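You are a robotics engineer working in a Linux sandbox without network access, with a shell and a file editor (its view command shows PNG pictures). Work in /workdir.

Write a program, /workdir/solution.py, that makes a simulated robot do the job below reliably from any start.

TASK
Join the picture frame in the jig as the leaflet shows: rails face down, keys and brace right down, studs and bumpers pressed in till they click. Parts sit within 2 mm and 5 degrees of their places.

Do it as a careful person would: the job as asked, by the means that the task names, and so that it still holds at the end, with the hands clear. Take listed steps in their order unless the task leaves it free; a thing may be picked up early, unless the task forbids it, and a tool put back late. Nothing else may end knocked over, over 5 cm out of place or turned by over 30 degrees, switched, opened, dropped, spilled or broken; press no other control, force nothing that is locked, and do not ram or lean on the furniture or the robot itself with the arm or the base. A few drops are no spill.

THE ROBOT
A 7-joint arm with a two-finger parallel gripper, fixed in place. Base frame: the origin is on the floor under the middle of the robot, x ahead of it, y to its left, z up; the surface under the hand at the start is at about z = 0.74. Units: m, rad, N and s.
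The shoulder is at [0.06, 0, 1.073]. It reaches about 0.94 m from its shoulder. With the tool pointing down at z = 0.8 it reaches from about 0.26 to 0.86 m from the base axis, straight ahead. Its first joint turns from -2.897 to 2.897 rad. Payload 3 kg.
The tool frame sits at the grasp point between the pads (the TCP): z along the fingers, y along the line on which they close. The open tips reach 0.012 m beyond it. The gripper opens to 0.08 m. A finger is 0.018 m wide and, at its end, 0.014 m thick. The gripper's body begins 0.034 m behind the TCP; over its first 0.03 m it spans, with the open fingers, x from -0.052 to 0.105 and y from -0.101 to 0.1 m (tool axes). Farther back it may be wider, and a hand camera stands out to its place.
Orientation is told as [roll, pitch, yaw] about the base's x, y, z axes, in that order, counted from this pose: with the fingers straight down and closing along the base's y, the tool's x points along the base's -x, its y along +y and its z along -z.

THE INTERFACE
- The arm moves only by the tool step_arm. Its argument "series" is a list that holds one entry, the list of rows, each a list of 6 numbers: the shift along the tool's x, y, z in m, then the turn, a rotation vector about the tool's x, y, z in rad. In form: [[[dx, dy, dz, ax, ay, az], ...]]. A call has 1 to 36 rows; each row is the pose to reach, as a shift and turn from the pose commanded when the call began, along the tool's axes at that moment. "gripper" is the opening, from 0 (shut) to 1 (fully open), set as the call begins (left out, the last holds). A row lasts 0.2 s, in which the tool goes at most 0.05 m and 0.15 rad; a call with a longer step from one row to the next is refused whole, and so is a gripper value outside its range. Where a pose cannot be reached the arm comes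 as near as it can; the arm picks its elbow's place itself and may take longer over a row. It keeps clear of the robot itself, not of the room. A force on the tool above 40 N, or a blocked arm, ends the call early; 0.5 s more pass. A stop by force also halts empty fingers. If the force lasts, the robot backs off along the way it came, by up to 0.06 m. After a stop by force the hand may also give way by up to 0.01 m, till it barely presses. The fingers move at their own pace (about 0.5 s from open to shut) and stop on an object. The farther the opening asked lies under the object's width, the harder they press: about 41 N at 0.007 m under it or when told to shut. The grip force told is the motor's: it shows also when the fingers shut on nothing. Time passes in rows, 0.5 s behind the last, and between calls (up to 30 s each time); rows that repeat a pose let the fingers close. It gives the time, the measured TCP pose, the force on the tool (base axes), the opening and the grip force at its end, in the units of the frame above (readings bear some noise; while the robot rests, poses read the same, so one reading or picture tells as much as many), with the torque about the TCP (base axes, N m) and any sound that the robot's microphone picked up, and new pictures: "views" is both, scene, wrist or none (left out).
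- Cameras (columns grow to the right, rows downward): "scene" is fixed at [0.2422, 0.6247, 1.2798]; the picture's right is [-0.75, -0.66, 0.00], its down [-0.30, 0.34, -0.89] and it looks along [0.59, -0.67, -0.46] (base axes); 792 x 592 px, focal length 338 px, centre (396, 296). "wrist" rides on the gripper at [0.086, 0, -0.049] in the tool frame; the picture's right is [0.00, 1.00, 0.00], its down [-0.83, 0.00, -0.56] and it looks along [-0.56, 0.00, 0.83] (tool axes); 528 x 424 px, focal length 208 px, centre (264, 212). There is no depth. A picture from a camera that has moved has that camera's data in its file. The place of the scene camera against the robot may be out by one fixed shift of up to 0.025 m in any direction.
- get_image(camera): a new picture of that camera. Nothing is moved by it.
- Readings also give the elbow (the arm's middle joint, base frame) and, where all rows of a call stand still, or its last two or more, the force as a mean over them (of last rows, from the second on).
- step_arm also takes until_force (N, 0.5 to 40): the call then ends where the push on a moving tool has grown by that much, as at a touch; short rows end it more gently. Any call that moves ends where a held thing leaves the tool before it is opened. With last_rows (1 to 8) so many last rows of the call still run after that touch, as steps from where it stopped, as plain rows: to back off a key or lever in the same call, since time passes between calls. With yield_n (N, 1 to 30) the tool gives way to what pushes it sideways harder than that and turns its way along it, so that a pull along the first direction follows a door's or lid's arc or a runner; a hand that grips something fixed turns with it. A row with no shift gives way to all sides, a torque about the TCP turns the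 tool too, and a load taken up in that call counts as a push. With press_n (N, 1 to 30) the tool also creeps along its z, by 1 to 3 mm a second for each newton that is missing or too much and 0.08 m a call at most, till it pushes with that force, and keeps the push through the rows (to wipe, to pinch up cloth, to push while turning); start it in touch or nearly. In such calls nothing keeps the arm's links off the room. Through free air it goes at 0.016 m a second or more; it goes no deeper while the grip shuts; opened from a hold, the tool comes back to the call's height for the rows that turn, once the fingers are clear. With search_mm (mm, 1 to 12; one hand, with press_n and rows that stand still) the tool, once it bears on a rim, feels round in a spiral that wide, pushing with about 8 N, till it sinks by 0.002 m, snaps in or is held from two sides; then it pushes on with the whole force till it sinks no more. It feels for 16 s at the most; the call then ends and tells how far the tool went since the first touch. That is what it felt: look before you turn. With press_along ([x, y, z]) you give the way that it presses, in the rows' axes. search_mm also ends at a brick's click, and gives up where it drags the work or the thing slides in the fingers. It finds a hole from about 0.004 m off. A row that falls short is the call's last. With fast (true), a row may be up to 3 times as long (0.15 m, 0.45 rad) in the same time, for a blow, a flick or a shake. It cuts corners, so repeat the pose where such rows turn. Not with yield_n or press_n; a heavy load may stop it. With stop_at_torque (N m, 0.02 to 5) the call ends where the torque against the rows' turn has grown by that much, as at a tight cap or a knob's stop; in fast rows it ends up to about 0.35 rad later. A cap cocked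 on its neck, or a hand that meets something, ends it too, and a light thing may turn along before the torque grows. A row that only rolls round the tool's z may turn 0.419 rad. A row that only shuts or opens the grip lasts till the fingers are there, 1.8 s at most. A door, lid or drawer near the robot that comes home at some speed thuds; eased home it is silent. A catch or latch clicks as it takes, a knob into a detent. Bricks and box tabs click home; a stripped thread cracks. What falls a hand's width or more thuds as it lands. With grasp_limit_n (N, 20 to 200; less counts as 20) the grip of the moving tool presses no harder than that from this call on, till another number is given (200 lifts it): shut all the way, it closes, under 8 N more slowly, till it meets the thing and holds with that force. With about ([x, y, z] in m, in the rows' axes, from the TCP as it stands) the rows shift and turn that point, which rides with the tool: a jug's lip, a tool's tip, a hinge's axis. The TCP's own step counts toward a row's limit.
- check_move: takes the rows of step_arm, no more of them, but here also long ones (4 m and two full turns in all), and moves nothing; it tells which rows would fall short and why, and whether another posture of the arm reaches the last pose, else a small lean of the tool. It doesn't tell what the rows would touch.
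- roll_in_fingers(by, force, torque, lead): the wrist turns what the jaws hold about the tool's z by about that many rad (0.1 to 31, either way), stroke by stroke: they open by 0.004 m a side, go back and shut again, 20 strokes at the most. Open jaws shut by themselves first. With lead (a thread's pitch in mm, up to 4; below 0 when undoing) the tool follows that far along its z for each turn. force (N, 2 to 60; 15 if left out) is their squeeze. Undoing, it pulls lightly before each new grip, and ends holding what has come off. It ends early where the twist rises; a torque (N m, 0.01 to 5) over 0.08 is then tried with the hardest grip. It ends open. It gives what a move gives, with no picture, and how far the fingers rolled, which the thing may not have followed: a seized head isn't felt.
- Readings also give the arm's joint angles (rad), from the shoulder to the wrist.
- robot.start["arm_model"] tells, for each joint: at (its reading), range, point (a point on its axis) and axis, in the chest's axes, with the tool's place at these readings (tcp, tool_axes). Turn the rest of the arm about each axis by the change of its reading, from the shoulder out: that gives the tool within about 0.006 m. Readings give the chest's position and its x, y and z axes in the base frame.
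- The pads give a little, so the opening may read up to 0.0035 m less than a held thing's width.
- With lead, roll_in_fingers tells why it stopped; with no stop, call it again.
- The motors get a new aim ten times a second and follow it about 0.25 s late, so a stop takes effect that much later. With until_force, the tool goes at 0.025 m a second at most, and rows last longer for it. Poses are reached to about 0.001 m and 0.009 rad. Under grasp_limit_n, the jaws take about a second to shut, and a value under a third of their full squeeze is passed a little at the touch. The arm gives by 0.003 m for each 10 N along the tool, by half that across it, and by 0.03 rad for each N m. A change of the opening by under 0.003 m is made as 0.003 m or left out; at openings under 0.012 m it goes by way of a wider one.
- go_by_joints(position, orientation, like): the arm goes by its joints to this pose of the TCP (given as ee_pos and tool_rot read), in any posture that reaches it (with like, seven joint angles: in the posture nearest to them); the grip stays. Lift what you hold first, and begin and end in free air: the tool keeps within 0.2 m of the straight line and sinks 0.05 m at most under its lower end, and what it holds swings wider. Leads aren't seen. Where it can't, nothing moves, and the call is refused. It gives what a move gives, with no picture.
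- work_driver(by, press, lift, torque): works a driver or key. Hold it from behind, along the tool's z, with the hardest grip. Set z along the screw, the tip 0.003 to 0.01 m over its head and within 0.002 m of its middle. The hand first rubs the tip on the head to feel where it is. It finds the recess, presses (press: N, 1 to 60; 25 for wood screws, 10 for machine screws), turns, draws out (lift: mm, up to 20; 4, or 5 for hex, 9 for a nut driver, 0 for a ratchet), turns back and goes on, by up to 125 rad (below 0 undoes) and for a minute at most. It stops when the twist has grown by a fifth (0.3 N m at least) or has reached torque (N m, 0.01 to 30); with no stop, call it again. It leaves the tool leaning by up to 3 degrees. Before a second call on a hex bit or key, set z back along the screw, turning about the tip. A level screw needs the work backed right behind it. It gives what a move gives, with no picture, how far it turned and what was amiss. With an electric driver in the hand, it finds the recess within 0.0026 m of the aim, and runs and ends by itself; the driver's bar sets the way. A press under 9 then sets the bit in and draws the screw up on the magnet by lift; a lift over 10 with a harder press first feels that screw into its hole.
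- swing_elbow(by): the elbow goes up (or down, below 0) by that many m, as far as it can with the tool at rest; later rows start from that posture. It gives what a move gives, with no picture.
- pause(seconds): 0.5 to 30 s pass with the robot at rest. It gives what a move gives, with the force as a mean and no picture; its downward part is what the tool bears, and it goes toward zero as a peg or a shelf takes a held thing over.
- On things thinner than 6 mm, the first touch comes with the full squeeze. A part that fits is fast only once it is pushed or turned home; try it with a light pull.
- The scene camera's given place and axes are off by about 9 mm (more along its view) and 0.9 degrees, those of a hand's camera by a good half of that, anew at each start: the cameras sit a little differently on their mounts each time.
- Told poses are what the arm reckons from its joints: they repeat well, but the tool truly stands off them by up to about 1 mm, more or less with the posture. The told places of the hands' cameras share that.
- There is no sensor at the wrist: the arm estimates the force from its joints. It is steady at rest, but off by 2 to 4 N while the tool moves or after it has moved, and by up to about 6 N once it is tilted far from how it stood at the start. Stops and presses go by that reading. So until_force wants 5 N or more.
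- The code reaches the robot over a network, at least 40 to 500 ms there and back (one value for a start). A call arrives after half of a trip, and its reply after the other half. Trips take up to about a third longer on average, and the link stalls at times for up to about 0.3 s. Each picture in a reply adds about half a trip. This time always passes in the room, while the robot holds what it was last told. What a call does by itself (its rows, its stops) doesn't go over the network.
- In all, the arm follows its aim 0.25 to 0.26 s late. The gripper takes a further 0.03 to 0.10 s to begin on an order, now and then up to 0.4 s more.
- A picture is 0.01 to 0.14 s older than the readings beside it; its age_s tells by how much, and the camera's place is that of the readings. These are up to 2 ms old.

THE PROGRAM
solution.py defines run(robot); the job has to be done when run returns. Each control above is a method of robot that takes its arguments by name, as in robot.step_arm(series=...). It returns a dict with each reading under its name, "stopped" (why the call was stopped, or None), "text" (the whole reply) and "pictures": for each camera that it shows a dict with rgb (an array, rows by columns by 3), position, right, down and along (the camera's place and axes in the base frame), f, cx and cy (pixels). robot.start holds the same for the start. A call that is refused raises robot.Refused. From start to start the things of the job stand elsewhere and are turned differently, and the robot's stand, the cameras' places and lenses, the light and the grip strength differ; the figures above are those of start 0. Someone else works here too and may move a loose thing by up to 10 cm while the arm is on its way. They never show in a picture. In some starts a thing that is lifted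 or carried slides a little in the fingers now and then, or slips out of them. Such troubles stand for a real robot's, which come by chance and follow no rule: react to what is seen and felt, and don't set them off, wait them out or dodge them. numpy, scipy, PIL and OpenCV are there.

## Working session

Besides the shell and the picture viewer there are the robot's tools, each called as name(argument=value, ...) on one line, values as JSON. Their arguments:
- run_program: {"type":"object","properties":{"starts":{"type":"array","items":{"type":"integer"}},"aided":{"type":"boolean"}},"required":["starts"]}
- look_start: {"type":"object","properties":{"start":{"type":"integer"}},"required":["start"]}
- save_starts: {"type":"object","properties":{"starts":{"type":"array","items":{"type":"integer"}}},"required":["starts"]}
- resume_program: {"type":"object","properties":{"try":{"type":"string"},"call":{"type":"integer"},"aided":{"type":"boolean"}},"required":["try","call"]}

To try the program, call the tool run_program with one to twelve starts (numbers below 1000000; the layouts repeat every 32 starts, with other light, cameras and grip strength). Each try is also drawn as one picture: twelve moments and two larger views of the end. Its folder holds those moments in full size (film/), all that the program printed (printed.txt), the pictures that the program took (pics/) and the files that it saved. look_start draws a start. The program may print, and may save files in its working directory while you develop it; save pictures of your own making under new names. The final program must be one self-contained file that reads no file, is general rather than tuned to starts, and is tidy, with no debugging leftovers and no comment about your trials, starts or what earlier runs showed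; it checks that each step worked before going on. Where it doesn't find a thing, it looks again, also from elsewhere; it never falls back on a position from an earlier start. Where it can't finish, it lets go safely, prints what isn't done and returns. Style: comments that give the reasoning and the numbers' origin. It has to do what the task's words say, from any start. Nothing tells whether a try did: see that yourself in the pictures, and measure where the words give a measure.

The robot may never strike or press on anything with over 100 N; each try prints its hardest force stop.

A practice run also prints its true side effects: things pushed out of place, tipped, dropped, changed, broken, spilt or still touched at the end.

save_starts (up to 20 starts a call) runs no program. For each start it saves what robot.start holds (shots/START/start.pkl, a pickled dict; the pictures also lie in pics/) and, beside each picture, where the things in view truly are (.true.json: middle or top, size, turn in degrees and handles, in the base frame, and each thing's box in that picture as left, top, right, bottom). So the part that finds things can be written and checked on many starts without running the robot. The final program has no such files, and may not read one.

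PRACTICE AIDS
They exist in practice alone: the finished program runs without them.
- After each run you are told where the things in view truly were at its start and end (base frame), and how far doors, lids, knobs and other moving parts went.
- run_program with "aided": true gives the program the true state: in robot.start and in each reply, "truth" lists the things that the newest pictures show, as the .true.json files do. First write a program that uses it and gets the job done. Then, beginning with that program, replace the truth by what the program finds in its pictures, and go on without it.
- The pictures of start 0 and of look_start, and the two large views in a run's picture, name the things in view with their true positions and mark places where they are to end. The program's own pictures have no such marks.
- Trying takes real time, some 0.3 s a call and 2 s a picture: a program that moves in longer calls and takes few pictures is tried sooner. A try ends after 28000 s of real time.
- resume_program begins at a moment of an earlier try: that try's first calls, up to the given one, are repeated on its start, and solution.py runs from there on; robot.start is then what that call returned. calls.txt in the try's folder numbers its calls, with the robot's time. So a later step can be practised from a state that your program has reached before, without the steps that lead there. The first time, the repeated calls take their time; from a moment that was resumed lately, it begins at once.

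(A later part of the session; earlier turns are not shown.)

```bash
cd /workdir; ls runs/004_start0 runs/004_start0/pics; head -50 runs/004_start0/printed.txt; head -20 runs/004_start0/calls.txt | cut -c1-300
```

```text
runs/004_start0:
calls.txt
film
film.png
pics
printed.txt
solution.py

runs/004_start0/pics:
000_scene.json
000_scene.png
000_wrist.json
000_wrist.png
001_wrist.json
001_wrist.png
002_wrist.json
002_wrist.png
004_wrist.json
004_wrist.png
005_wrist.json
005_wrist.png
006_wrist.json
006_wrist.png
007_wrist.json
007_wrist.png
009_wrist.json
009_wrist.png
010_wrist.json
010_wrist.png
011_wrist.json
011_wrist.png
013_wrist.json
013_wrist.png
014_wrist.json
014_wrist.png
016_wrist.json
016_wrist.png
017_wrist.json
017_wrist.png
018_wrist.json
018_wrist.png
021_wrist.json
021_wrist.png
025_wrist.json
025_wrist.png
029_wrist.json
029_wrist.png
032_wrist.json
032_wrist.png
036_wrist.json
036_wrist.png
040_wrist.json
040_wrist.png
044_wrist.json
044_wrist.png
048_wrist.json
048_wrist.png
051_wrist.json
051_wrist.png
055_wrist.json
055_wrist.png
059_wrist.json
059_wrist.png
go [ 0.6  -0.03  0.98] -> [0.6004, -0.0313, 0.98] [0.002, 0.0, -0.002] None [-0.8, 1.5, 0.3]
time_s: 3.0
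ee_pos: [0.6004, -0.0313, 0.98]
tool_rot: [0.002, 0.0, -0.002]
contact_force: [-0.8, 1.5, 0.3]
ft_torque: [-0.15, -0.05, 0.0]
grip_width: 0.08
gripper_force: 0.0
joint angles: [0.274, 0.098, -0.335, 2.204, 0.045, 0.846, -0.089]
elbow: [0.1719, 0.0032, 1.3801]
joints allow a turn about the tool's z of: [2.094, -3.491]
chest position: [-0.0, 0.0001, 1.073]
chest axes: [[1.0, 0.0, 0.0], [0.0, 1.0, 0.0], [0.0, 0.0, 1.0]]
go [ 0.7  -0.03  0.95] -> [0.7003, -0.0305, 0.9502] [0.0, -0.298, 0.002] None [-2.1, 2.2, 0.9]
go [ 0.76 -0.03  0.95] -> [0.7599, -0.03, 0.95] [0.0, -0.098, 0.002] None [0.0, 1.1, -0.4]
go [ 0.78 -0.03  0.95] -> [0.7804, -0.03, 0.9497] [0.0, -0.003, 0.002] None [-0.6, 1.4, 0.7]
go [ 0.64 -0.03  0.88] -> [0.6399, -0.0301, 0.8807] [0.0, -0.005, 0.002] None [-0.1, 2.3, -1.2]
go [ 0.66 -0.03  0.88] -> [0.6602, -0.0304, 0.8798] [-0.002, 0.552, -0.005] None [1.5, 2.1, 1.9]
go [0.64 0.15 0.88] -> [0.6402, 0.1498, 0.88] [-0.002, -0.002, 0.002] None [0.9, 1.6, -0.5]
go [0.66 0.15 0.88] -> [0.6601, 0.1496, 0.8799] [0.0, 0.553, 0.002] None [1.5, 1.5, -0.7]
go [0.64 0.3  0.88] -> [0.64, 0.2998, 0.8802] [-0.002, 0.0, -0.002] None [-0.3, 1.5, 0.3]
go [0.66 0.3  0.88] -> [0.6605, 0.3003, 0.8801] [0.002, 0.548, 0.004] None [0.9, 3.0, 0.2]
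go [ 0.64 -0.2   0.88] -> [0.6398, -0.2002, 0.8802] [0.002, 0.0, 0.0] None [-0.6, 2.1, 0.0]
go [ 0.66 -0.2   0.88] -> [0.6598, -0.2001, 0.88] [-0.002, 0.546, -0.002] None [-1.2, 0.0, 0.4]
go [ 0.64 -0.38  0.88] -> [0.6392, -0.3803, 0.8804] [-0.002, -0.002, 0.0] None [0.6, 2.0, -1.4]
go [ 0.66 -0.38  0.88] -> [0.658, -0.3798, 0.88] [0.0, 0.524, 0.0] None [1.3, 0.7, 0.1]
go [ 0.5  -0.27  0.88] -> [0.4977, -0.2689, 0.876] [-0.002, -0.025, 0.0] None [1.7, 1.2, 0.2]
go [ 0.5  -0.27  0.81] -> [0.4992, -0.2693, 0.8064] [-0.002, -0.023, 0.0] None [0.1, 2.1, -0.2]
go [ 0.5  -0.27  0.88] -> [0.4973, -0.2693, 0.8759] [-0.002, -0.023, 0.0] None [0.5, 0.4, 0.7]
go [ 0.58 -0.33  0.88] -> [0.5779, -0.329, 0.8779] [0.0, -0.021, 0.0] None [0.7, 1.9, 0.8]
go [ 0.58 -0.33  0.81] -> [0.5796, -0.3294, 0.8081] [-0.002, -0.023, 0.0] None [2.2, 1.6, 0.7]
go [ 0.58 -0.33  0.88] -> [0.5779, -0.3294, 0.8777] [0.0, -0.023, 0.0] None [-0.3, 0.7, -1.2]
go [ 0.66 -0.41  0.88] -> [0.6574, -0.4097, 0.8795] [0.0, -0.023, 0.0] None [0.3, 1.4, -0.1]
go [ 0.66 -0.41  0.81] -> [0.6593, -0.4096, 0.8104] [-0.002, -0.023, 0.0] None [0.9, 0.5, 0.1]
go [ 0.66 -0.41  0.88] -> [0.658, -0.4092, 0.8807] [-0.002, -0.023, 0.0] None [-0.6, 2.1, -1.6]
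go [ 0.74 -0.3   0.88] -> [0.7381, -0.2995, 0.8818] [-0.002, -0.023, 0.0] None [-0.6, -0.1, -1.0]
go [ 0.74 -0.3   0.81] -> [0.7388, -0.2997, 0.8121] [0.0, -0.023, 0.0] None [1.3, 1.0, -0.8]
go [ 0.74 -0.3   0.88] -> [0.7379, -0.2992, 0.8821] [-0.002, -0.023, 0.0] None [-0.1, 0.7, -0.1]
go [ 0.72 -0.22  0.88] -> [0.7181, -0.2189, 0.8818] [-0.002, -0.023, 0.0] None [1.2, 0.1, 0.1]
go [ 0.72 -0.22  0.81] -> [0.72, -0.2193, 0.8113] [-0.002, -0.023, 0.0] None [0.2, 1.3, 0.0]
go [ 0.72 -0.22  0.88] -> [0.7181, -0.2199, 0.8819] [-0.002, -0.023, 0.0] None [0.6, 1.0, -0.7]
go [0.5  0.13 0.88] -> [0.498, 0.131, 0.8763] [-0.002, -0.023, 0.0] None [0.2, 0.5, -1.4]
go [0.5  0.13 0.81] -> [0.4994, 0.1306, 0.8061] [0.0, -0.023, 0.0] None [1.1, 0.8, 0.6]
go [0.5  0.13 0.88] -> [0.4978, 0.1302, 0.876] [-0.002, -0.023, 0.0] None [-1.2, 0.7, -0.5]
go [0.58 0.23 0.88] -> [0.5784, 0.2311, 0.8775] [-0.002, -0.021, 0.0] None [-0.8, 0.2, 0.9]
go [0.58 0.23 0.81] -> [0.5798, 0.2304, 0.8079] [-0.002, -0.023, 0.0] None [0.8, 1.6, -0.6]
go [0.58 0.23 0.88] -> [0.5782, 0.2307, 0.8783] [0.0, -0.023, 0.0] None [0.4, 2.2, -0.9]
go [0.6  0.33 0.88] -> [0.5978, 0.3307, 0.8786] [-0.002, -0.023, 0.0] None [0.4, 0.2, -0.8]
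go [0.6  0.33 0.81] -> [0.5994, 0.3304, 0.8084] [-0.002, -0.023, 0.0] None [1.8, 1.4, 0.9]
go [0.6  0.33 0.88] -> [0.5978, 0.3307, 0.8788] [0.0, -0.023, 0.0] None [0.7, 0.4, -0.4]
1 3.0 s step_arm
2 5.2 s step_arm
3 6.5 s step_arm
4 7.6 s step_arm
5 9.3 s step_arm
6 11.2 s step_arm
7 13.2 s step_arm
8 15.2 s step_arm
9 17.2 s step_arm
10 19.1 s step_arm
11 22.6 s step_arm
12 24.5 s step_arm
13 26.4 s step_arm
14 28.4 s step_arm
15 31.0 s step_arm
16 32.2 s step_arm
17 33.5 s step_arm
18 34.9 s step_arm
19 36.1 s step_arm
20 37.4 s step_arm
```

```bash
cd /workdir; cat > mont.py <<'E'
import sys,cv2,numpy as np
# mont.py out scale cols files...
out,sc,cols=sys.argv[1],float(sys.argv[2]),int(sys.argv[3])
ims=[]
for f in sys.argv[4:]:
    crop=None
    if '@' in f: f,c=f.split('@'); crop=list(map(int,c.split(',')))
    im=cv2.imread(f)
    if crop: im=im[crop[1]:crop[3],crop[0]:crop[2]]
    im=cv2.resize(im,None,fx=sc,fy=sc,interpolation=cv2.INTER_CUBIC if sc>1 else cv2.INTER_AREA)
    cv2.putText(im,f.split('/')[-1][:-4],(3,12),0,.45,(0,255,255),1)
    ims.append(im)
h=max(i.shape[0] for i in ims); w=max(i.shape[1] for i in ims)
rows=(len(ims)+cols-1)//cols
M=np.zeros((rows*h,cols*w,3),np.uint8)
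for k,i in enumerate(ims): M[k//cols*h:k//cols*h+i.shape[0],k%cols*w:k%cols*w+i.shape[1]]=i
cv2.imwrite(out,M)
E
P=runs/004_start0/pics; python3 mont.py /tmp/a.png 1.5 2 $P/001_wrist.png $P/002_wrist.png $P/004_wrist.png $P/005_wrist.png
```

```text
(no output)
```

View /tmp/a.png

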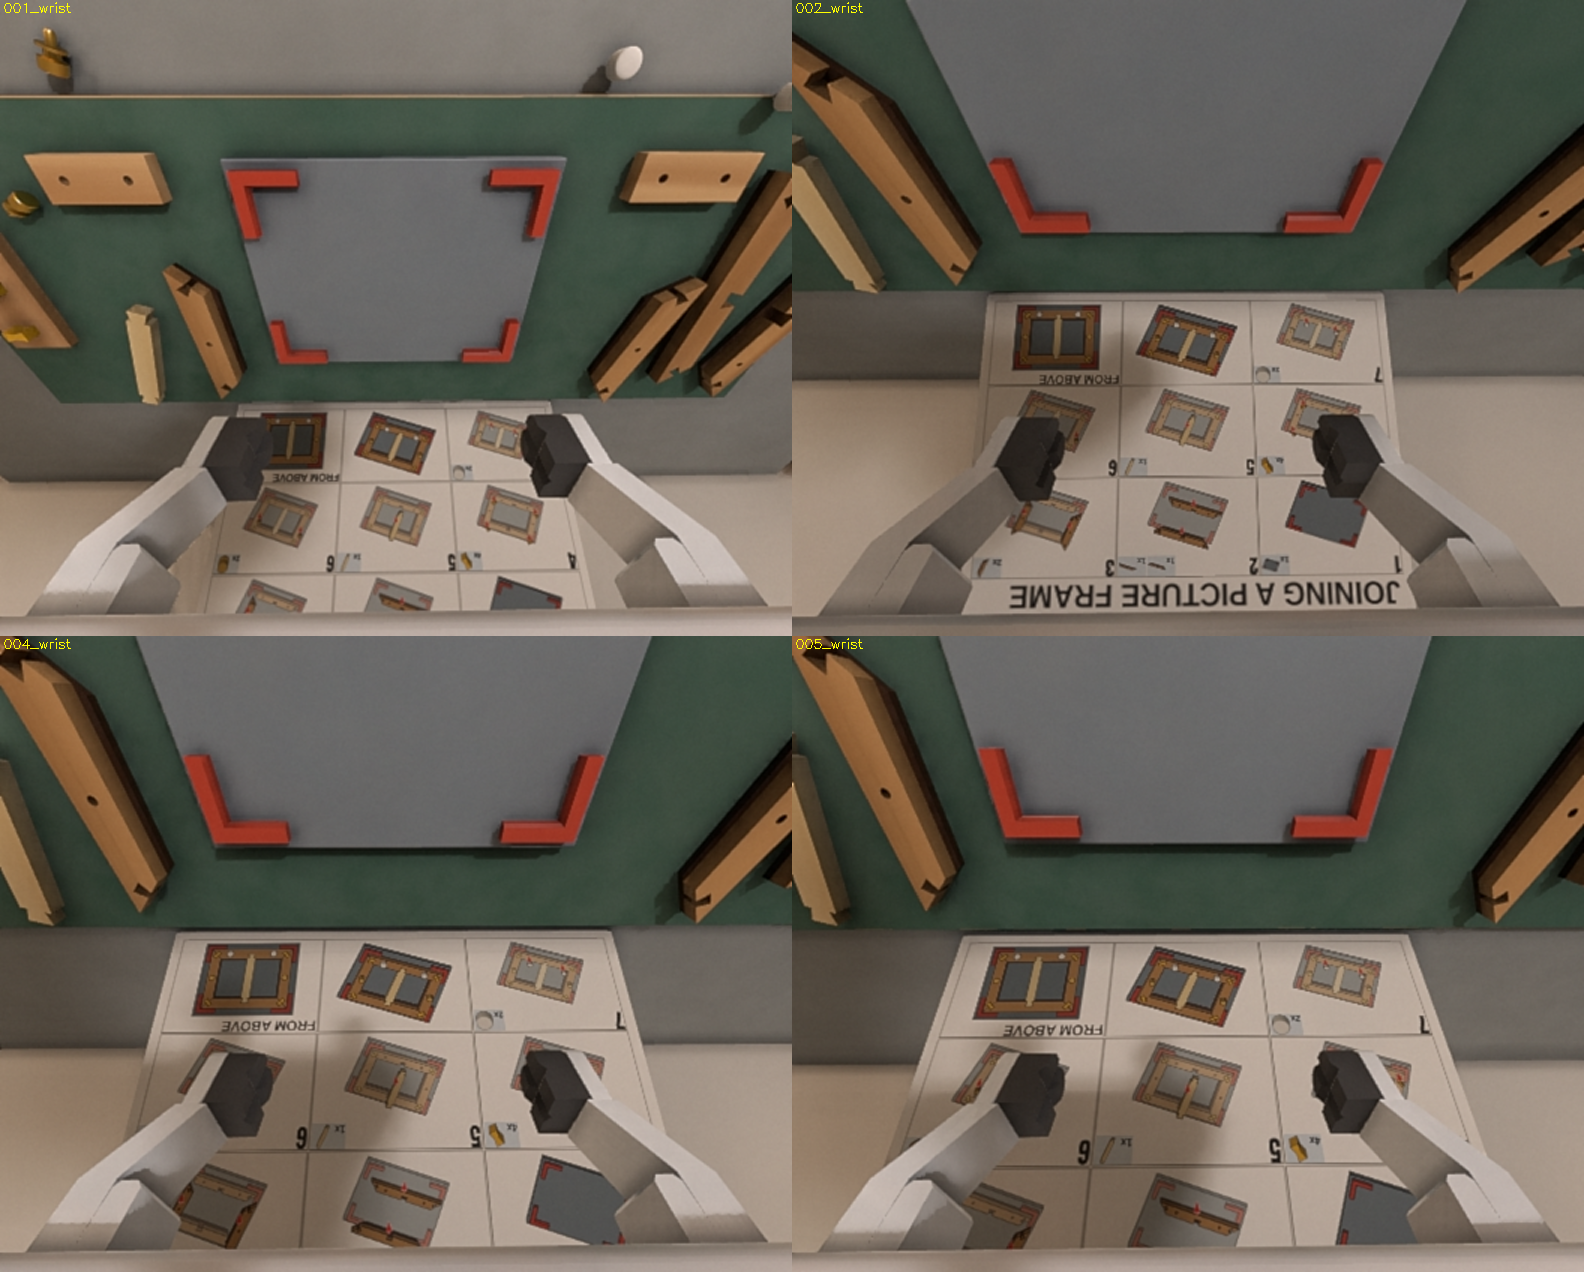

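```bash
cd /workdir; P=runs/004_start0/pics; python3 mont.py /tmp/a.png 1 3 $P/009_wrist.png $P/010_wrist.png $P/011_wrist.png $P/013_wrist.png $P/014_wrist.png $P/016_wrist.png $P/017_wrist.png $P/018_wrist.png $P/021_wrist.png;  python3 mont.py /tmp/b.png 1 3 $P/025_wrist.png $P/029_wrist.png $P/032_wrist.png $P/036_wrist.png $P/040_wrist.png $P/044_wrist.png $P/048_wrist.png $P/051_wrist.png $P/055_wrist.png
```

```text
(no output)
```

View /tmp/a.png

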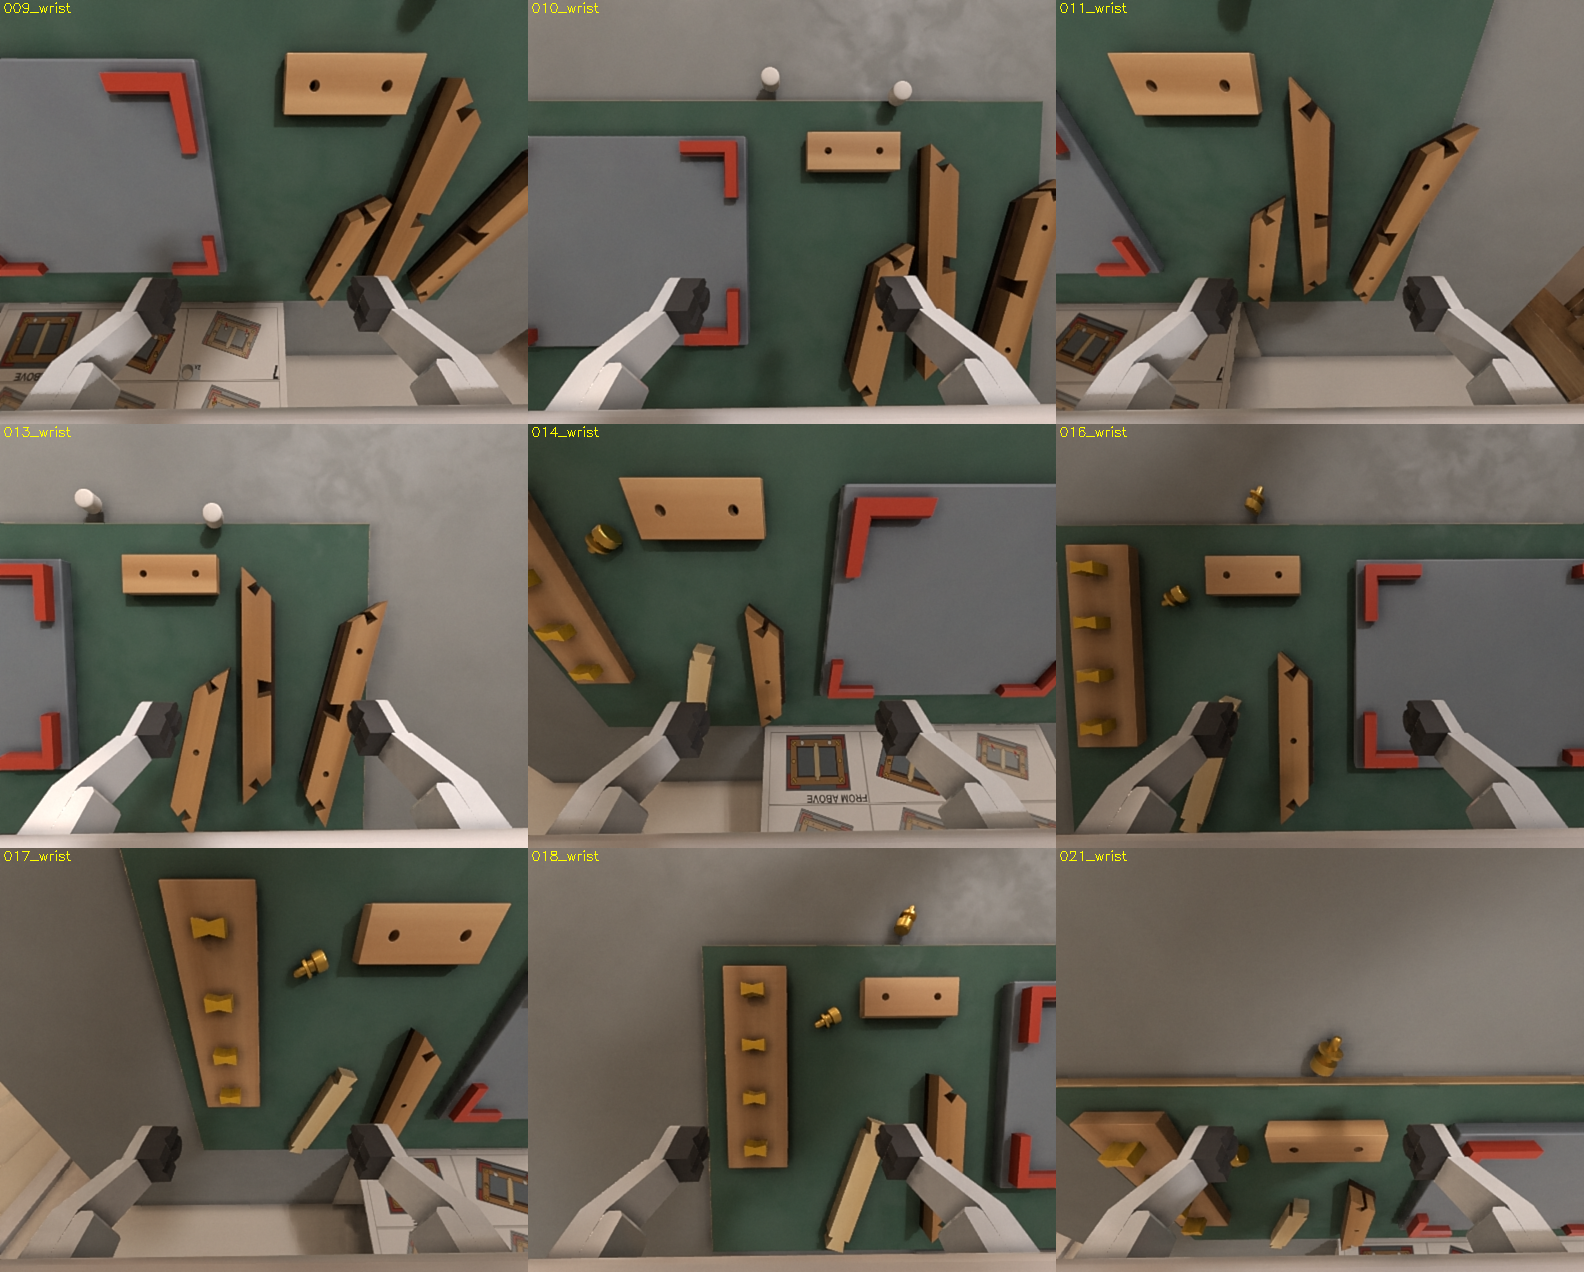

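View /tmp/b.png

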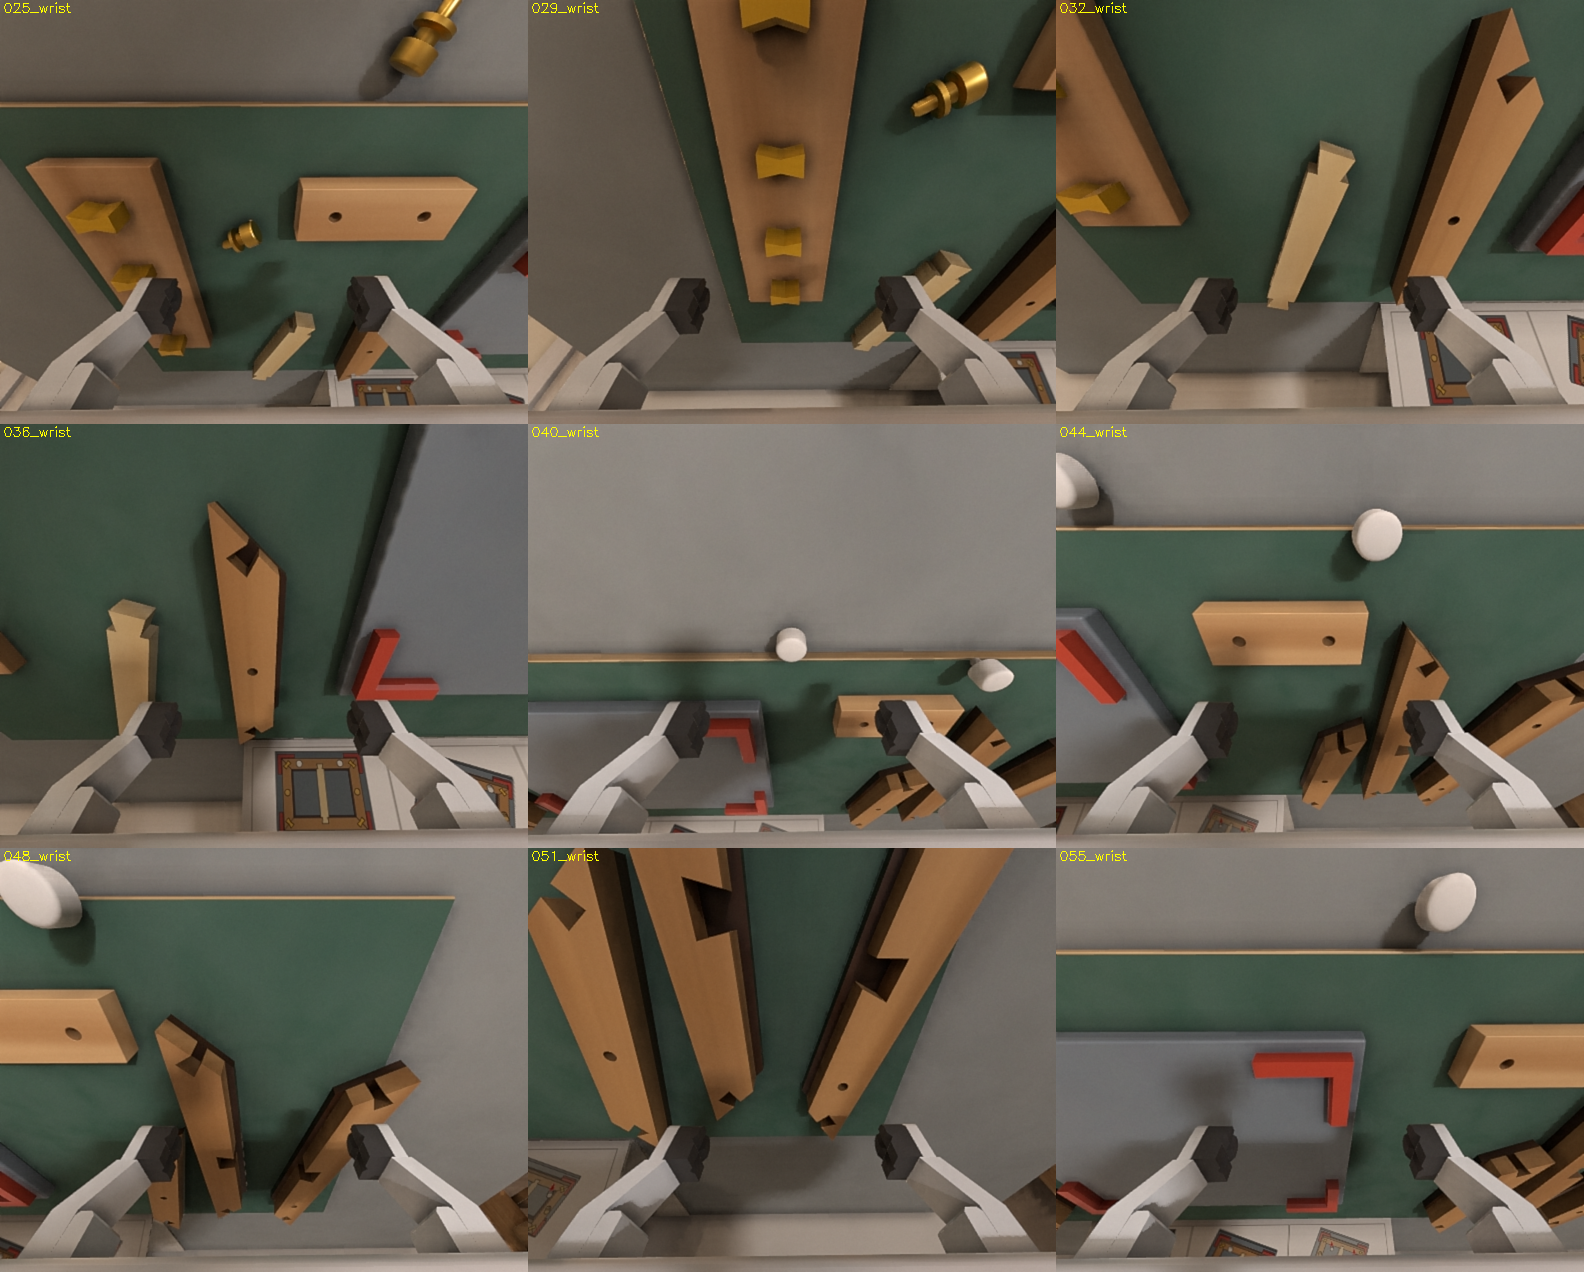

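View /workdir/runs/004_start0/film.png

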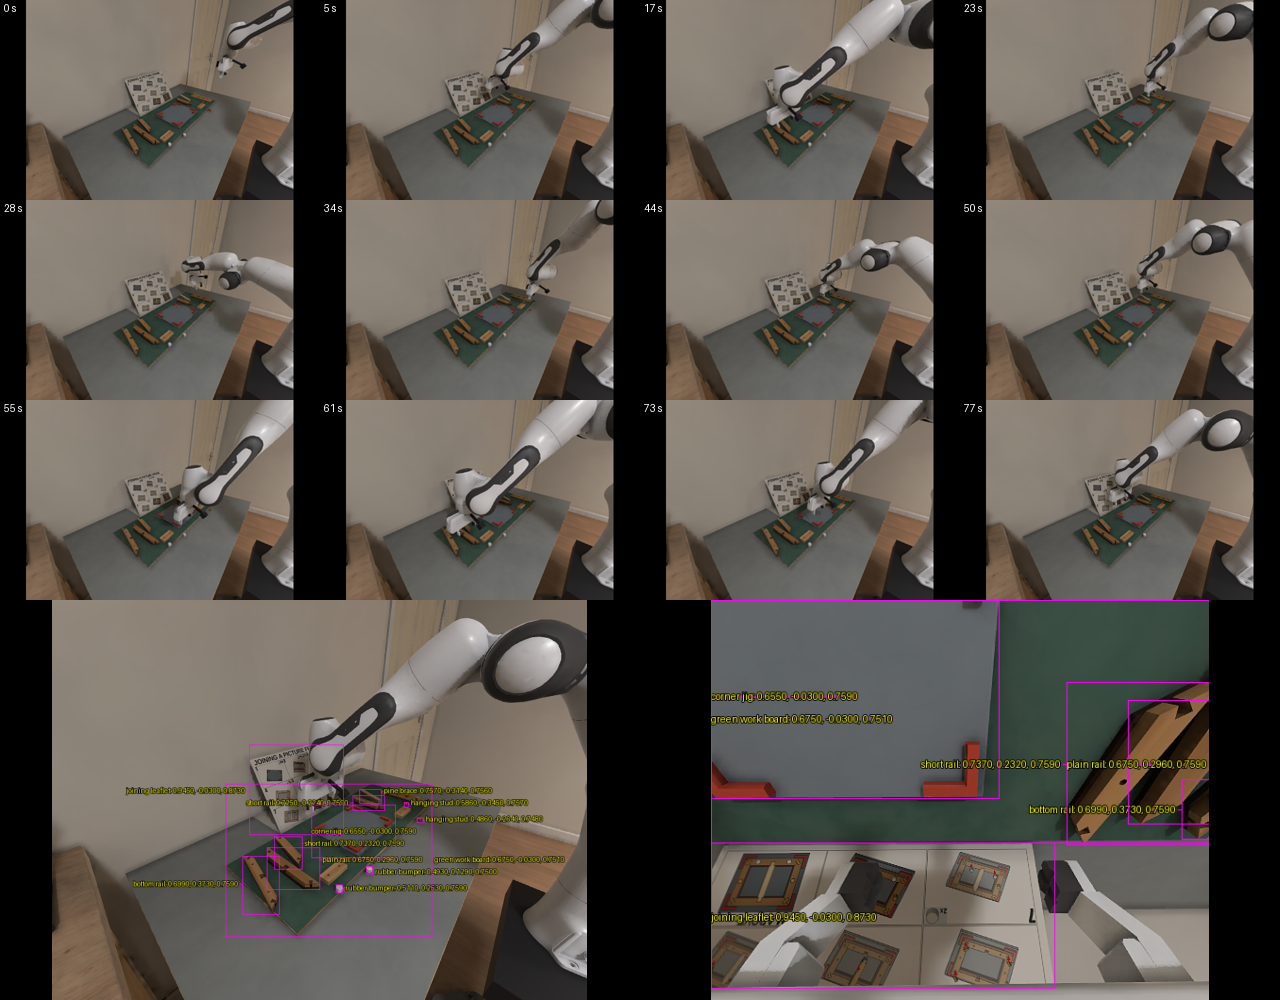

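```bash
cd /workdir; ls runs/004_start0/film; cat > /tmp/dump2.py <<'E'
import json,sys,pickle,numpy as np
for s in range(32):
    th={}
    for c in ('scene','wrist'):
        t=json.load(open(f'shots/{s}/pics/000_{c}.true.json'))['things']
        for x in t:
            k=(x['name'],tuple(x['centre']))
            if k not in th: th[k]=x
    th=list(th.values())
    j=[x for x in th if x['name']=='corner jig']
    b=[x for x in th if x['name']=='green work board']
    keys=sorted([x for x in th if x['name']=='dovetail key'],key=lambda x:x['centre'][0])
    if j: c=np.array(j[0]['centre'][:2]); yaw=j[0]['yaw']
    elif len(keys)==4:
        yaw=keys[0]['yaw']; a=np.radians(yaw); R=np.array([[np.cos(a),np.sin(a)],[-np.sin(a),np.cos(a)]])
        c=np.mean([k['centre'][:2] for k in keys],0)-R.T@[.385,-.02]
    else: print(s,'?',[(x['name'],x['centre'],x['yaw']) for x in keys]); continue
    a=np.radians(yaw); R=np.array([[np.cos(a),np.sin(a)],[-np.sin(a),np.cos(a)]])
    o='%2d (%.3f %.3f %4.0f) '%(s,c[0],c[1],yaw)
    for x in sorted(th,key=lambda x:x['name']):
        if x['name'] in('corner jig','green work board'): continue
        p=R@(np.array(x['centre'][:2])-c)
        if x['name']=='dovetail key':
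            if abs(p[0]-.385)<.002 and x['tilt']==0 and x['centre'][2]==.768: continue
        o+='%s(%d,%d,%d,%d%s) '%(x['name'][:2]+x['name'].split()[1][0],p[0]*1e3,p[1]*1e3,x['centre'][2]*1e3-700,(x['yaw']-yaw+180)%360-180,' T%d'%x['tilt'] if x['tilt'] else '')
    print(o)
E
python3 /tmp/dump2.py
```

```text
00_0s.png
01_5s.png
02_17s.png
03_23s.png
04_28s.png
05_34s.png
06_44s.png
07_50s.png
08_55s.png
09_61s.png
10_73s.png
11_77s.png
 0 (0.655 -0.030  -90) bor(-403,43,59,-104) has(234,-169,48,-25 T90) has(314,-69,57,-151 T90) pib(284,101,56,-18) plr(-325,20,59,90) rub(-283,-144,59,52) rub(-159,-162,50,-28) shr(-262,81,59,-103) shr(194,69,59,90) 
 1 (0.484 0.513  -45) bor(-426,0,59,101) has(148,-134,57,-32 T90) has(307,-139,57,148 T90) pib(284,70,56,0) plr(-325,19,59,90) rub(-300,-173,50,118) rub(-196,-178,50,-99 T180) shr(-251,60,59,90) shr(194,70,59,90) 
 2 (0.655 -0.030  -90) bor(-401,20,59,90) has(179,-91,57,131 T90) has(260,-90,66,0) pib(330,158,56,39) plr(-353,18,59,90) rub(-250,-191,50,-101) rub(-170,-190,50,-116) shr(-251,59,59,90) shr(194,69,59,90) 
 3 (0.655 0.070  -90) bor(-400,20,59,90) has(190,-187,48,-79 T90) has(238,-170,48,-32 T90) pib(316,65,56,-179) plr(-326,20,59,90) rub(-265,-132,59,-120) rub(-176,-101,59,-44) shr(-251,59,59,90) shr(194,69,59,90) 
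 4 (0.520 0.477  -45) bor(-401,19,59,90) has(176,-101,57,124 T90) has(337,-86,57,160 T90) pib(353,127,56,123) plr(-326,19,59,90) rub(-236,-130,59,-24) rub(-116,-133,59,73) shr(-246,75,59,-81) shr(193,70,59,90) 
 5 (0.520 0.477  -45) bor(-420,6,59,67) has(214,-125,57,-62 T90) has(272,-118,57,-102 T90) pib(295,70,56,121) plr(-326,19,59,90) rub(-276,-122,59,-123) rub(-218,-181,50,153) shr(-251,60,59,90) shr(193,70,59,90) 
 6 (0.605 -0.030  -90) bor(-445,29,59,-129 T6) has(203,-123,57,-102 T90) has(297,-74,57,136 T90) pib(288,150,56,147) plr(-325,19,59,90) rub(-259,-176,50,114) rub(-214,-90,64,0) shr(-251,59,59,90) shr(168,92,59,90) 
 7 (0.520 0.478  -45) bor(-400,19,59,90) has(217,-166,52,-100 T180) has(267,-180,48,-127 T90) pib(284,70,56,0) plr(-325,19,59,90) rub(-271,-135,59,70) rub(-125,-134,59,64) shr(-238,62,59,-60) shr(193,69,59,90) 
 8 (0.520 0.478  -45) bor(-400,19,59,90) has(202,-191,48,41 T90) has(345,-132,57,86 T90) pib(316,72,56,0) plr(-325,19,59,90) rub(-265,-90,64,0) rub(-193,-123,59,-42) shr(-251,59,59,90) shr(193,69,59,90) 
 9 (0.555 0.442  -45) bor(-400,20,59,90) has(250,-186,48,-85 T90) has(295,-79,57,114 T90) pib(299,78,56,43) plr(-330,-13,59,96) rub(-301,-171,50,-71) rub(-206,-149,50,-135) shr(-235,48,59,-75) shr(194,69,59,90) 
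10 ? [('dovetail key', [0.66, -0.465, 0.768], -90.0), ('dovetail key', [0.71, -0.465, 0.768], -90.0)]
11 (0.655 -0.030  -90) bor(-433,22,59,-78) has(161,-175,48,-73 T90) has(253,-125,57,-93 T90) pib(285,69,56,0) plr(-325,20,59,90) rub(-264,-90,64,0) rub(-204,-124,58,4 T93) shr(-231,47,59,-101) shr(194,69,59,90) 
12 (0.605 0.020  -90) bor(-400,20,59,90) has(181,-198,48,-100 T90) has(310,-160,52,-125 T180) pib(285,70,56,0) plr(-325,20,59,90) rub(-189,-154,50,-3) rub(-127,-177,50,97 T180) shr(-251,60,59,90) shr(193,70,59,90) 
13 (0.605 0.020  -90) bor(-400,20,59,90) has(210,-89,66,0) has(260,-89,66,0) pib(335,165,56,33) plr(-325,20,59,90) rub(-175,-72,59,172) rub(-110,-132,59,-164) shr(-251,60,59,90) shr(196,93,59,102) 
14 (0.605 -0.130  -90) bor(-421,16,59,-75) has(208,-123,57,-113 T90) pib(295,108,56,167) plr(-326,20,59,90) rub(-256,-188,50,65) rub(-177,-184,50,117) shr(-251,60,59,90) shr(194,70,59,90) 
15 (0.655 -0.030  -90) bor(-421,25,59,-100) has(210,-90,66,0) has(286,-113,57,-83 T90) pib(279,167,56,-137) plr(-325,20,59,90) rub(-216,-132,59,121) rub(-158,-82,59,-78) shr(-257,58,59,-80) shr(194,69,59,90) 
16 (0.484 0.513  -45) bor(-400,19,59,90) has(232,-142,57,111 T90) has(366,-138,57,-139 T90) pib(284,69,56,0) plr(-325,19,59,90) rub(-244,-165,50,-68) rub(-138,-154,50,84) shr(-251,59,59,90) shr(194,69,59,90) 
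17 (0.449 0.548  -45) bor(-400,20,59,90) has(218,-123,57,-66 T90) has(266,-58,57,24 T90) pib(287,112,56,-12) plr(-325,20,59,90) shr(-251,60,59,90) shr(194,70,59,90) 
18 (0.655 -0.130  -90) bor(-403,37,59,81) has(159,-166,48,-118 T90) has(293,-70,57,132 T90) pib(285,69,56,0) plr(-326,20,59,90) rub(-210,-173,50,162) rub(-185,-86,59,-30) shr(-251,59,59,90) shr(194,69,59,90) 
19 (0.655 0.070  -90) bor(-400,20,59,90) has(212,-126,57,80 T90) has(299,-86,57,-58 T90) pib(283,100,56,-136) plr(-326,20,59,90) rub(-229,-149,50,-171) rub(-183,-170,50,38) shr(-251,59,59,90) shr(194,69,59,90) 
20 (0.520 0.478  -45) bor(-424,-10,59,-114) has(151,-181,48,174 T90) has(272,-128,57,-143 T90) pib(284,70,56,0) plr(-325,19,59,90) rub(-259,-123,59,-161) rub(-173,-178,50,-63 T180) shr(-251,59,59,90) shr(193,69,59,90) 
21 (0.605 0.020  -90) bor(-423,24,59,-67) has(259,-197,48,48 T90) has(331,-179,48,-35 T90) pib(285,70,56,0) plr(-325,20,59,90) rub(-277,-124,58,6 T93) rub(-226,-173,50,-155) shr(-251,60,59,90) shr(193,70,59,90) 
22 (0.655 -0.080  -90) bor(-401,20,59,90) has(224,-169,48,-59 T90) has(368,-133,57,155 T90) pib(285,69,56,0) plr(-326,20,59,90) rub(-174,-116,59,95) rub(-117,-153,50,-16) shr(-251,59,59,90) shr(194,69,59,90) 
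23 (0.655 -0.030  -90) bor(-439,-2,59,76) has(221,-162,48,-81 T90) has(355,-175,48,-167 T90) pib(285,69,56,0) plr(-324,-5,59,80) rub(-281,-184,50,65) rub(-189,-127,59,149) shr(-251,59,59,90) shr(204,74,59,81) 
24 (0.655 -0.030  -90) bor(-434,3,59,-122) has(236,-121,57,-164 T91) has(296,-83,57,34 T90) pib(289,144,56,37) plr(-325,20,59,90) rub(-306,-117,59,-75) rub(-165,-83,59,-94) shr(-251,59,59,90) shr(194,69,59,90) 
25 (0.655 -0.030  -90) bor(-401,20,59,90) has(168,-128,57,-91 T90) has(260,-196,48,-156 T90) pib(285,69,56,0) plr(-325,20,59,90) rub(-292,-144,59,-67) rub(-141,-149,50,-178) shr(-251,59,59,90) shr(194,69,59,90) 
26 (0.590 0.407  -45) bor(-382,33,59,-87) has(85,-178,48,27 T90) has(257,-158,48,-103 T90) pib(284,70,56,0) plr(-325,19,59,90) rub(-301,-138,59,-27) rub(-247,-131,59,163) shr(-250,59,59,90) shr(194,70,59,90) 
27 (0.655 -0.080  -90) bor(-404,33,59,-78) has(259,-121,57,98 T90) has(295,-115,57,-145 T90) pib(316,127,56,-113) plr(-326,20,59,90) rub(-267,-175,50,-45) rub(-173,-161,50,113) shr(-251,59,59,90) shr(194,69,59,90) 
28 (0.520 0.478  -45) bor(-453,-20,58,67 T9) has(171,-200,48,-154 T90) has(349,-179,48,105 T90) pib(284,70,56,0) plr(-325,19,59,90) rub(-265,-159,50,-15) rub(-222,-170,50,-141) shr(-231,94,59,125) shr(193,69,59,90) 
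29 (0.655 -0.130  -90) bor(-401,20,59,90) has(262,-120,57,-49 T90) has(334,-105,57,29 T90) pib(300,110,56,-139) plr(-326,20,59,90) rub(-279,-122,59,149) rub(-209,-155,50,-166) shr(-251,59,59,90) shr(194,69,59,90) 
30 (0.605 -0.030  -90) bor(-434,-22,59,61) has(166,-166,48,-176 T90) has(301,-186,48,28 T90) pib(302,74,56,-176) plr(-325,20,59,90) rub(-265,-89,64,0) rub(-174,-177,50,42) shr(-229,72,59,-98) shr(194,70,59,90) 
31 (0.605 0.170  -90) bor(-400,19,59,90) has(186,-116,57,154 T90) has(341,-69,57,0 T90) pib(334,135,56,121) plr(-325,19,59,90) rub(-265,-90,64,0) rub(-185,-91,59,71) shr(-248,89,59,-105) shr(194,69,59,90) 
```

```bash
cd /workdir; python3 mont.py /tmp/a.png 0.5 6 $(for i in $(seq 0 29); do echo shots/$i/pics/000_wrist.png; done)
```

```text
(no output)
```

View /tmp/a.png

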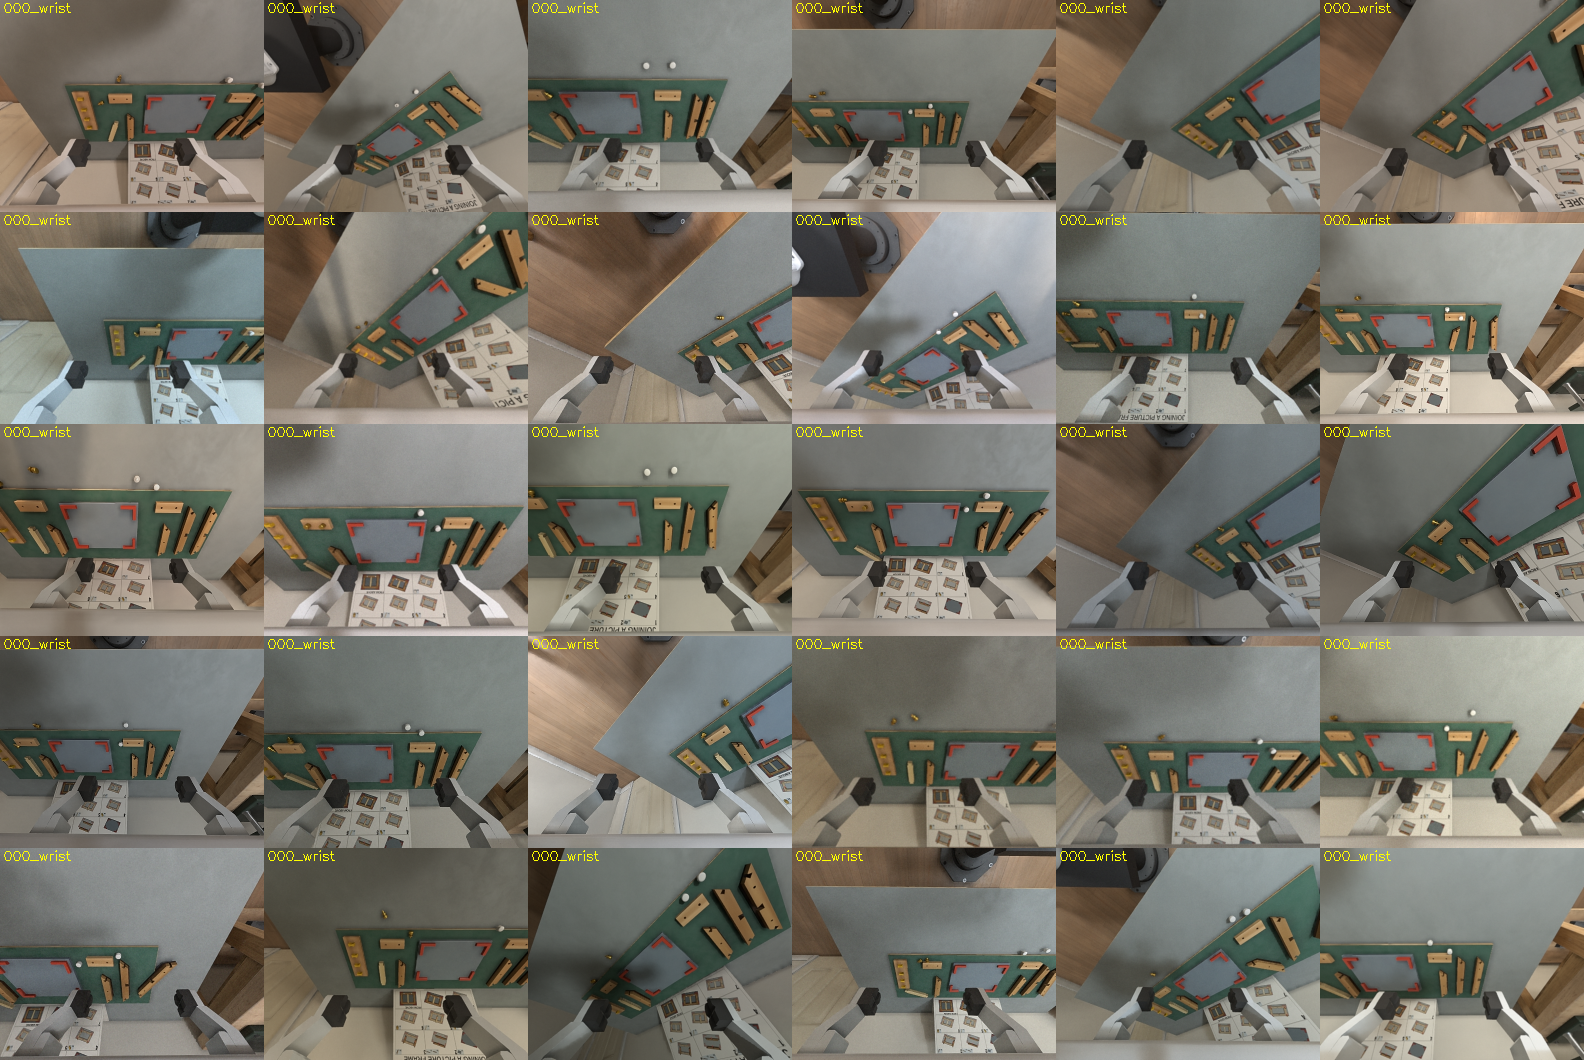

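```bash
cd /workdir; cat > lib0.py <<'E'
import numpy as np, cv2, pickle
from scipy.spatial.transform import Rotation as Rot
R0=np.diag([-1.,1,-1])
def rot_of(r): return Rot.from_euler('xyz',r['tool_rot']).as_matrix()@R0
def down(yaw,pitch=0,roll=0): return Rot.from_euler('xyz',[roll,pitch,yaw]).as_matrix()@R0
class A:
    def __init__(s,robot):
        s.r=robot; s.last=robot.start; s.log=[]
    @property
    def p(s): return np.array(s.last['ee_pos'])
    @property
    def R(s): return rot_of(s.last)
    def go(s,p,R=None,views='none',tag='',hold=2,step=.04,**k):
        p=np.array(p,float); R=s.R if R is None else R
        d=s.R.T@(p-s.p); rv=Rot.from_matrix(s.R.T@R).as_rotvec()
        n=int(max(1,np.ceil(np.linalg.norm(d)/step),np.ceil(np.linalg.norm(rv)/.13)))
        rows=[list(map(float,np.r_[d,rv]*(i+1)/n)) for i in range(n)]
        rows+=[rows[-1]]*hold
        s.last=s.r.step_arm(series=[rows],views=views,**k)
        print(tag,'go',np.round(p,4),'->',s.last['ee_pos'],s.last['tool_rot'],s.last['stopped'],s.last['contact_force'],s.last['grip_width'],s.last['gripper_force'],s.last.get('sound',''))
        if views!='none': s.log.append((tag,dict(s.last)))
        return s.last
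    def save(s): pickle.dump(s.log,open('log.pkl','wb'))
E
cat > explore.py <<'E'
def run(robot):
    a=A(robot)
    def cam_at(target,dist,yaw,pitch,up=0.0):
        R=down(yaw,pitch)
        al=R@Rot.from_rotvec([0,up,0]).apply([-.563,0,.826])
        c=np.array(target)-dist*al
        return c-R@np.array([.086,0,-.049]),R
    a.go([.6,-.03,.98],down(0))
    # leaflet
    for z,x in ((.80,.895),(.87,.94),(.94,.985)):
        for y in (.06,-.03,-.12):
            p,R=cam_at([x,y,z],.15,0,-.4,.3)
            a.go(p,R,views='wrist',tag='leaf')
    a.go([.65,-.03,.98],down(0))
    # jig
    J=np.array([.655,-.03,.76])
    for yaw in (0,.8,1.57,0,-.8,-1.57):
        for pitch,d in ((0,.22),(.4,.2)):
            p,R=cam_at(J,d,yaw,pitch,.25)
            a.go(p,R,views='wrist',tag='jig')
    def close(t,tag,yaws=(0,1.3,-1.3),h=.803):
        for yaw in yaws:
            for back in (.075,.03):
                R=down(yaw)
                p=np.array([t[0],t[1],h])+back*np.array([np.cos(yaw),np.sin(yaw),0])
                if back>.05: a.go([*a.p[:2],.86]); a.go([*p[:2],.86],R)
                a.go(p,R,views='wrist',tag=tag)
    close([.58,.075],'corner')
    close([.61,.296],'plain')
    close([.675,.296],'plainmid')
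    close([.64,.385],'bottom',yaws=(0,1.3))
    close([.511,.253],'bumper',yaws=(0,1.3))
    close([.565,.21],'bholder',yaws=(0,))
    close([.586,-.345],'stud',yaws=(0,.5,-1.07))
    close([.61,-.415],'key',yaws=(0,-1.5))
    close([.69,-.293],'brace',yaws=(0,-1.3))
    close([.67,-.224],'short',yaws=(0,-1.3))
    a.go([*a.p[:2],.9])
    # hand in front of the scene camera
    a.go([.5,.1,1.0],down(0))
    for yaw in (0,-.85,.72,1.57):
        a.go([.44,.40,1.07],down(yaw),views='both',tag='hand')
    for g in (.75,.5,.25,0):
        a.go([.44,.40,1.07],down(.72),views='both',tag='hand',gripper=g,hold=5)
    a.save()
E
cat lib0.py explore.py > solution.py
```

```text
(no output)
```

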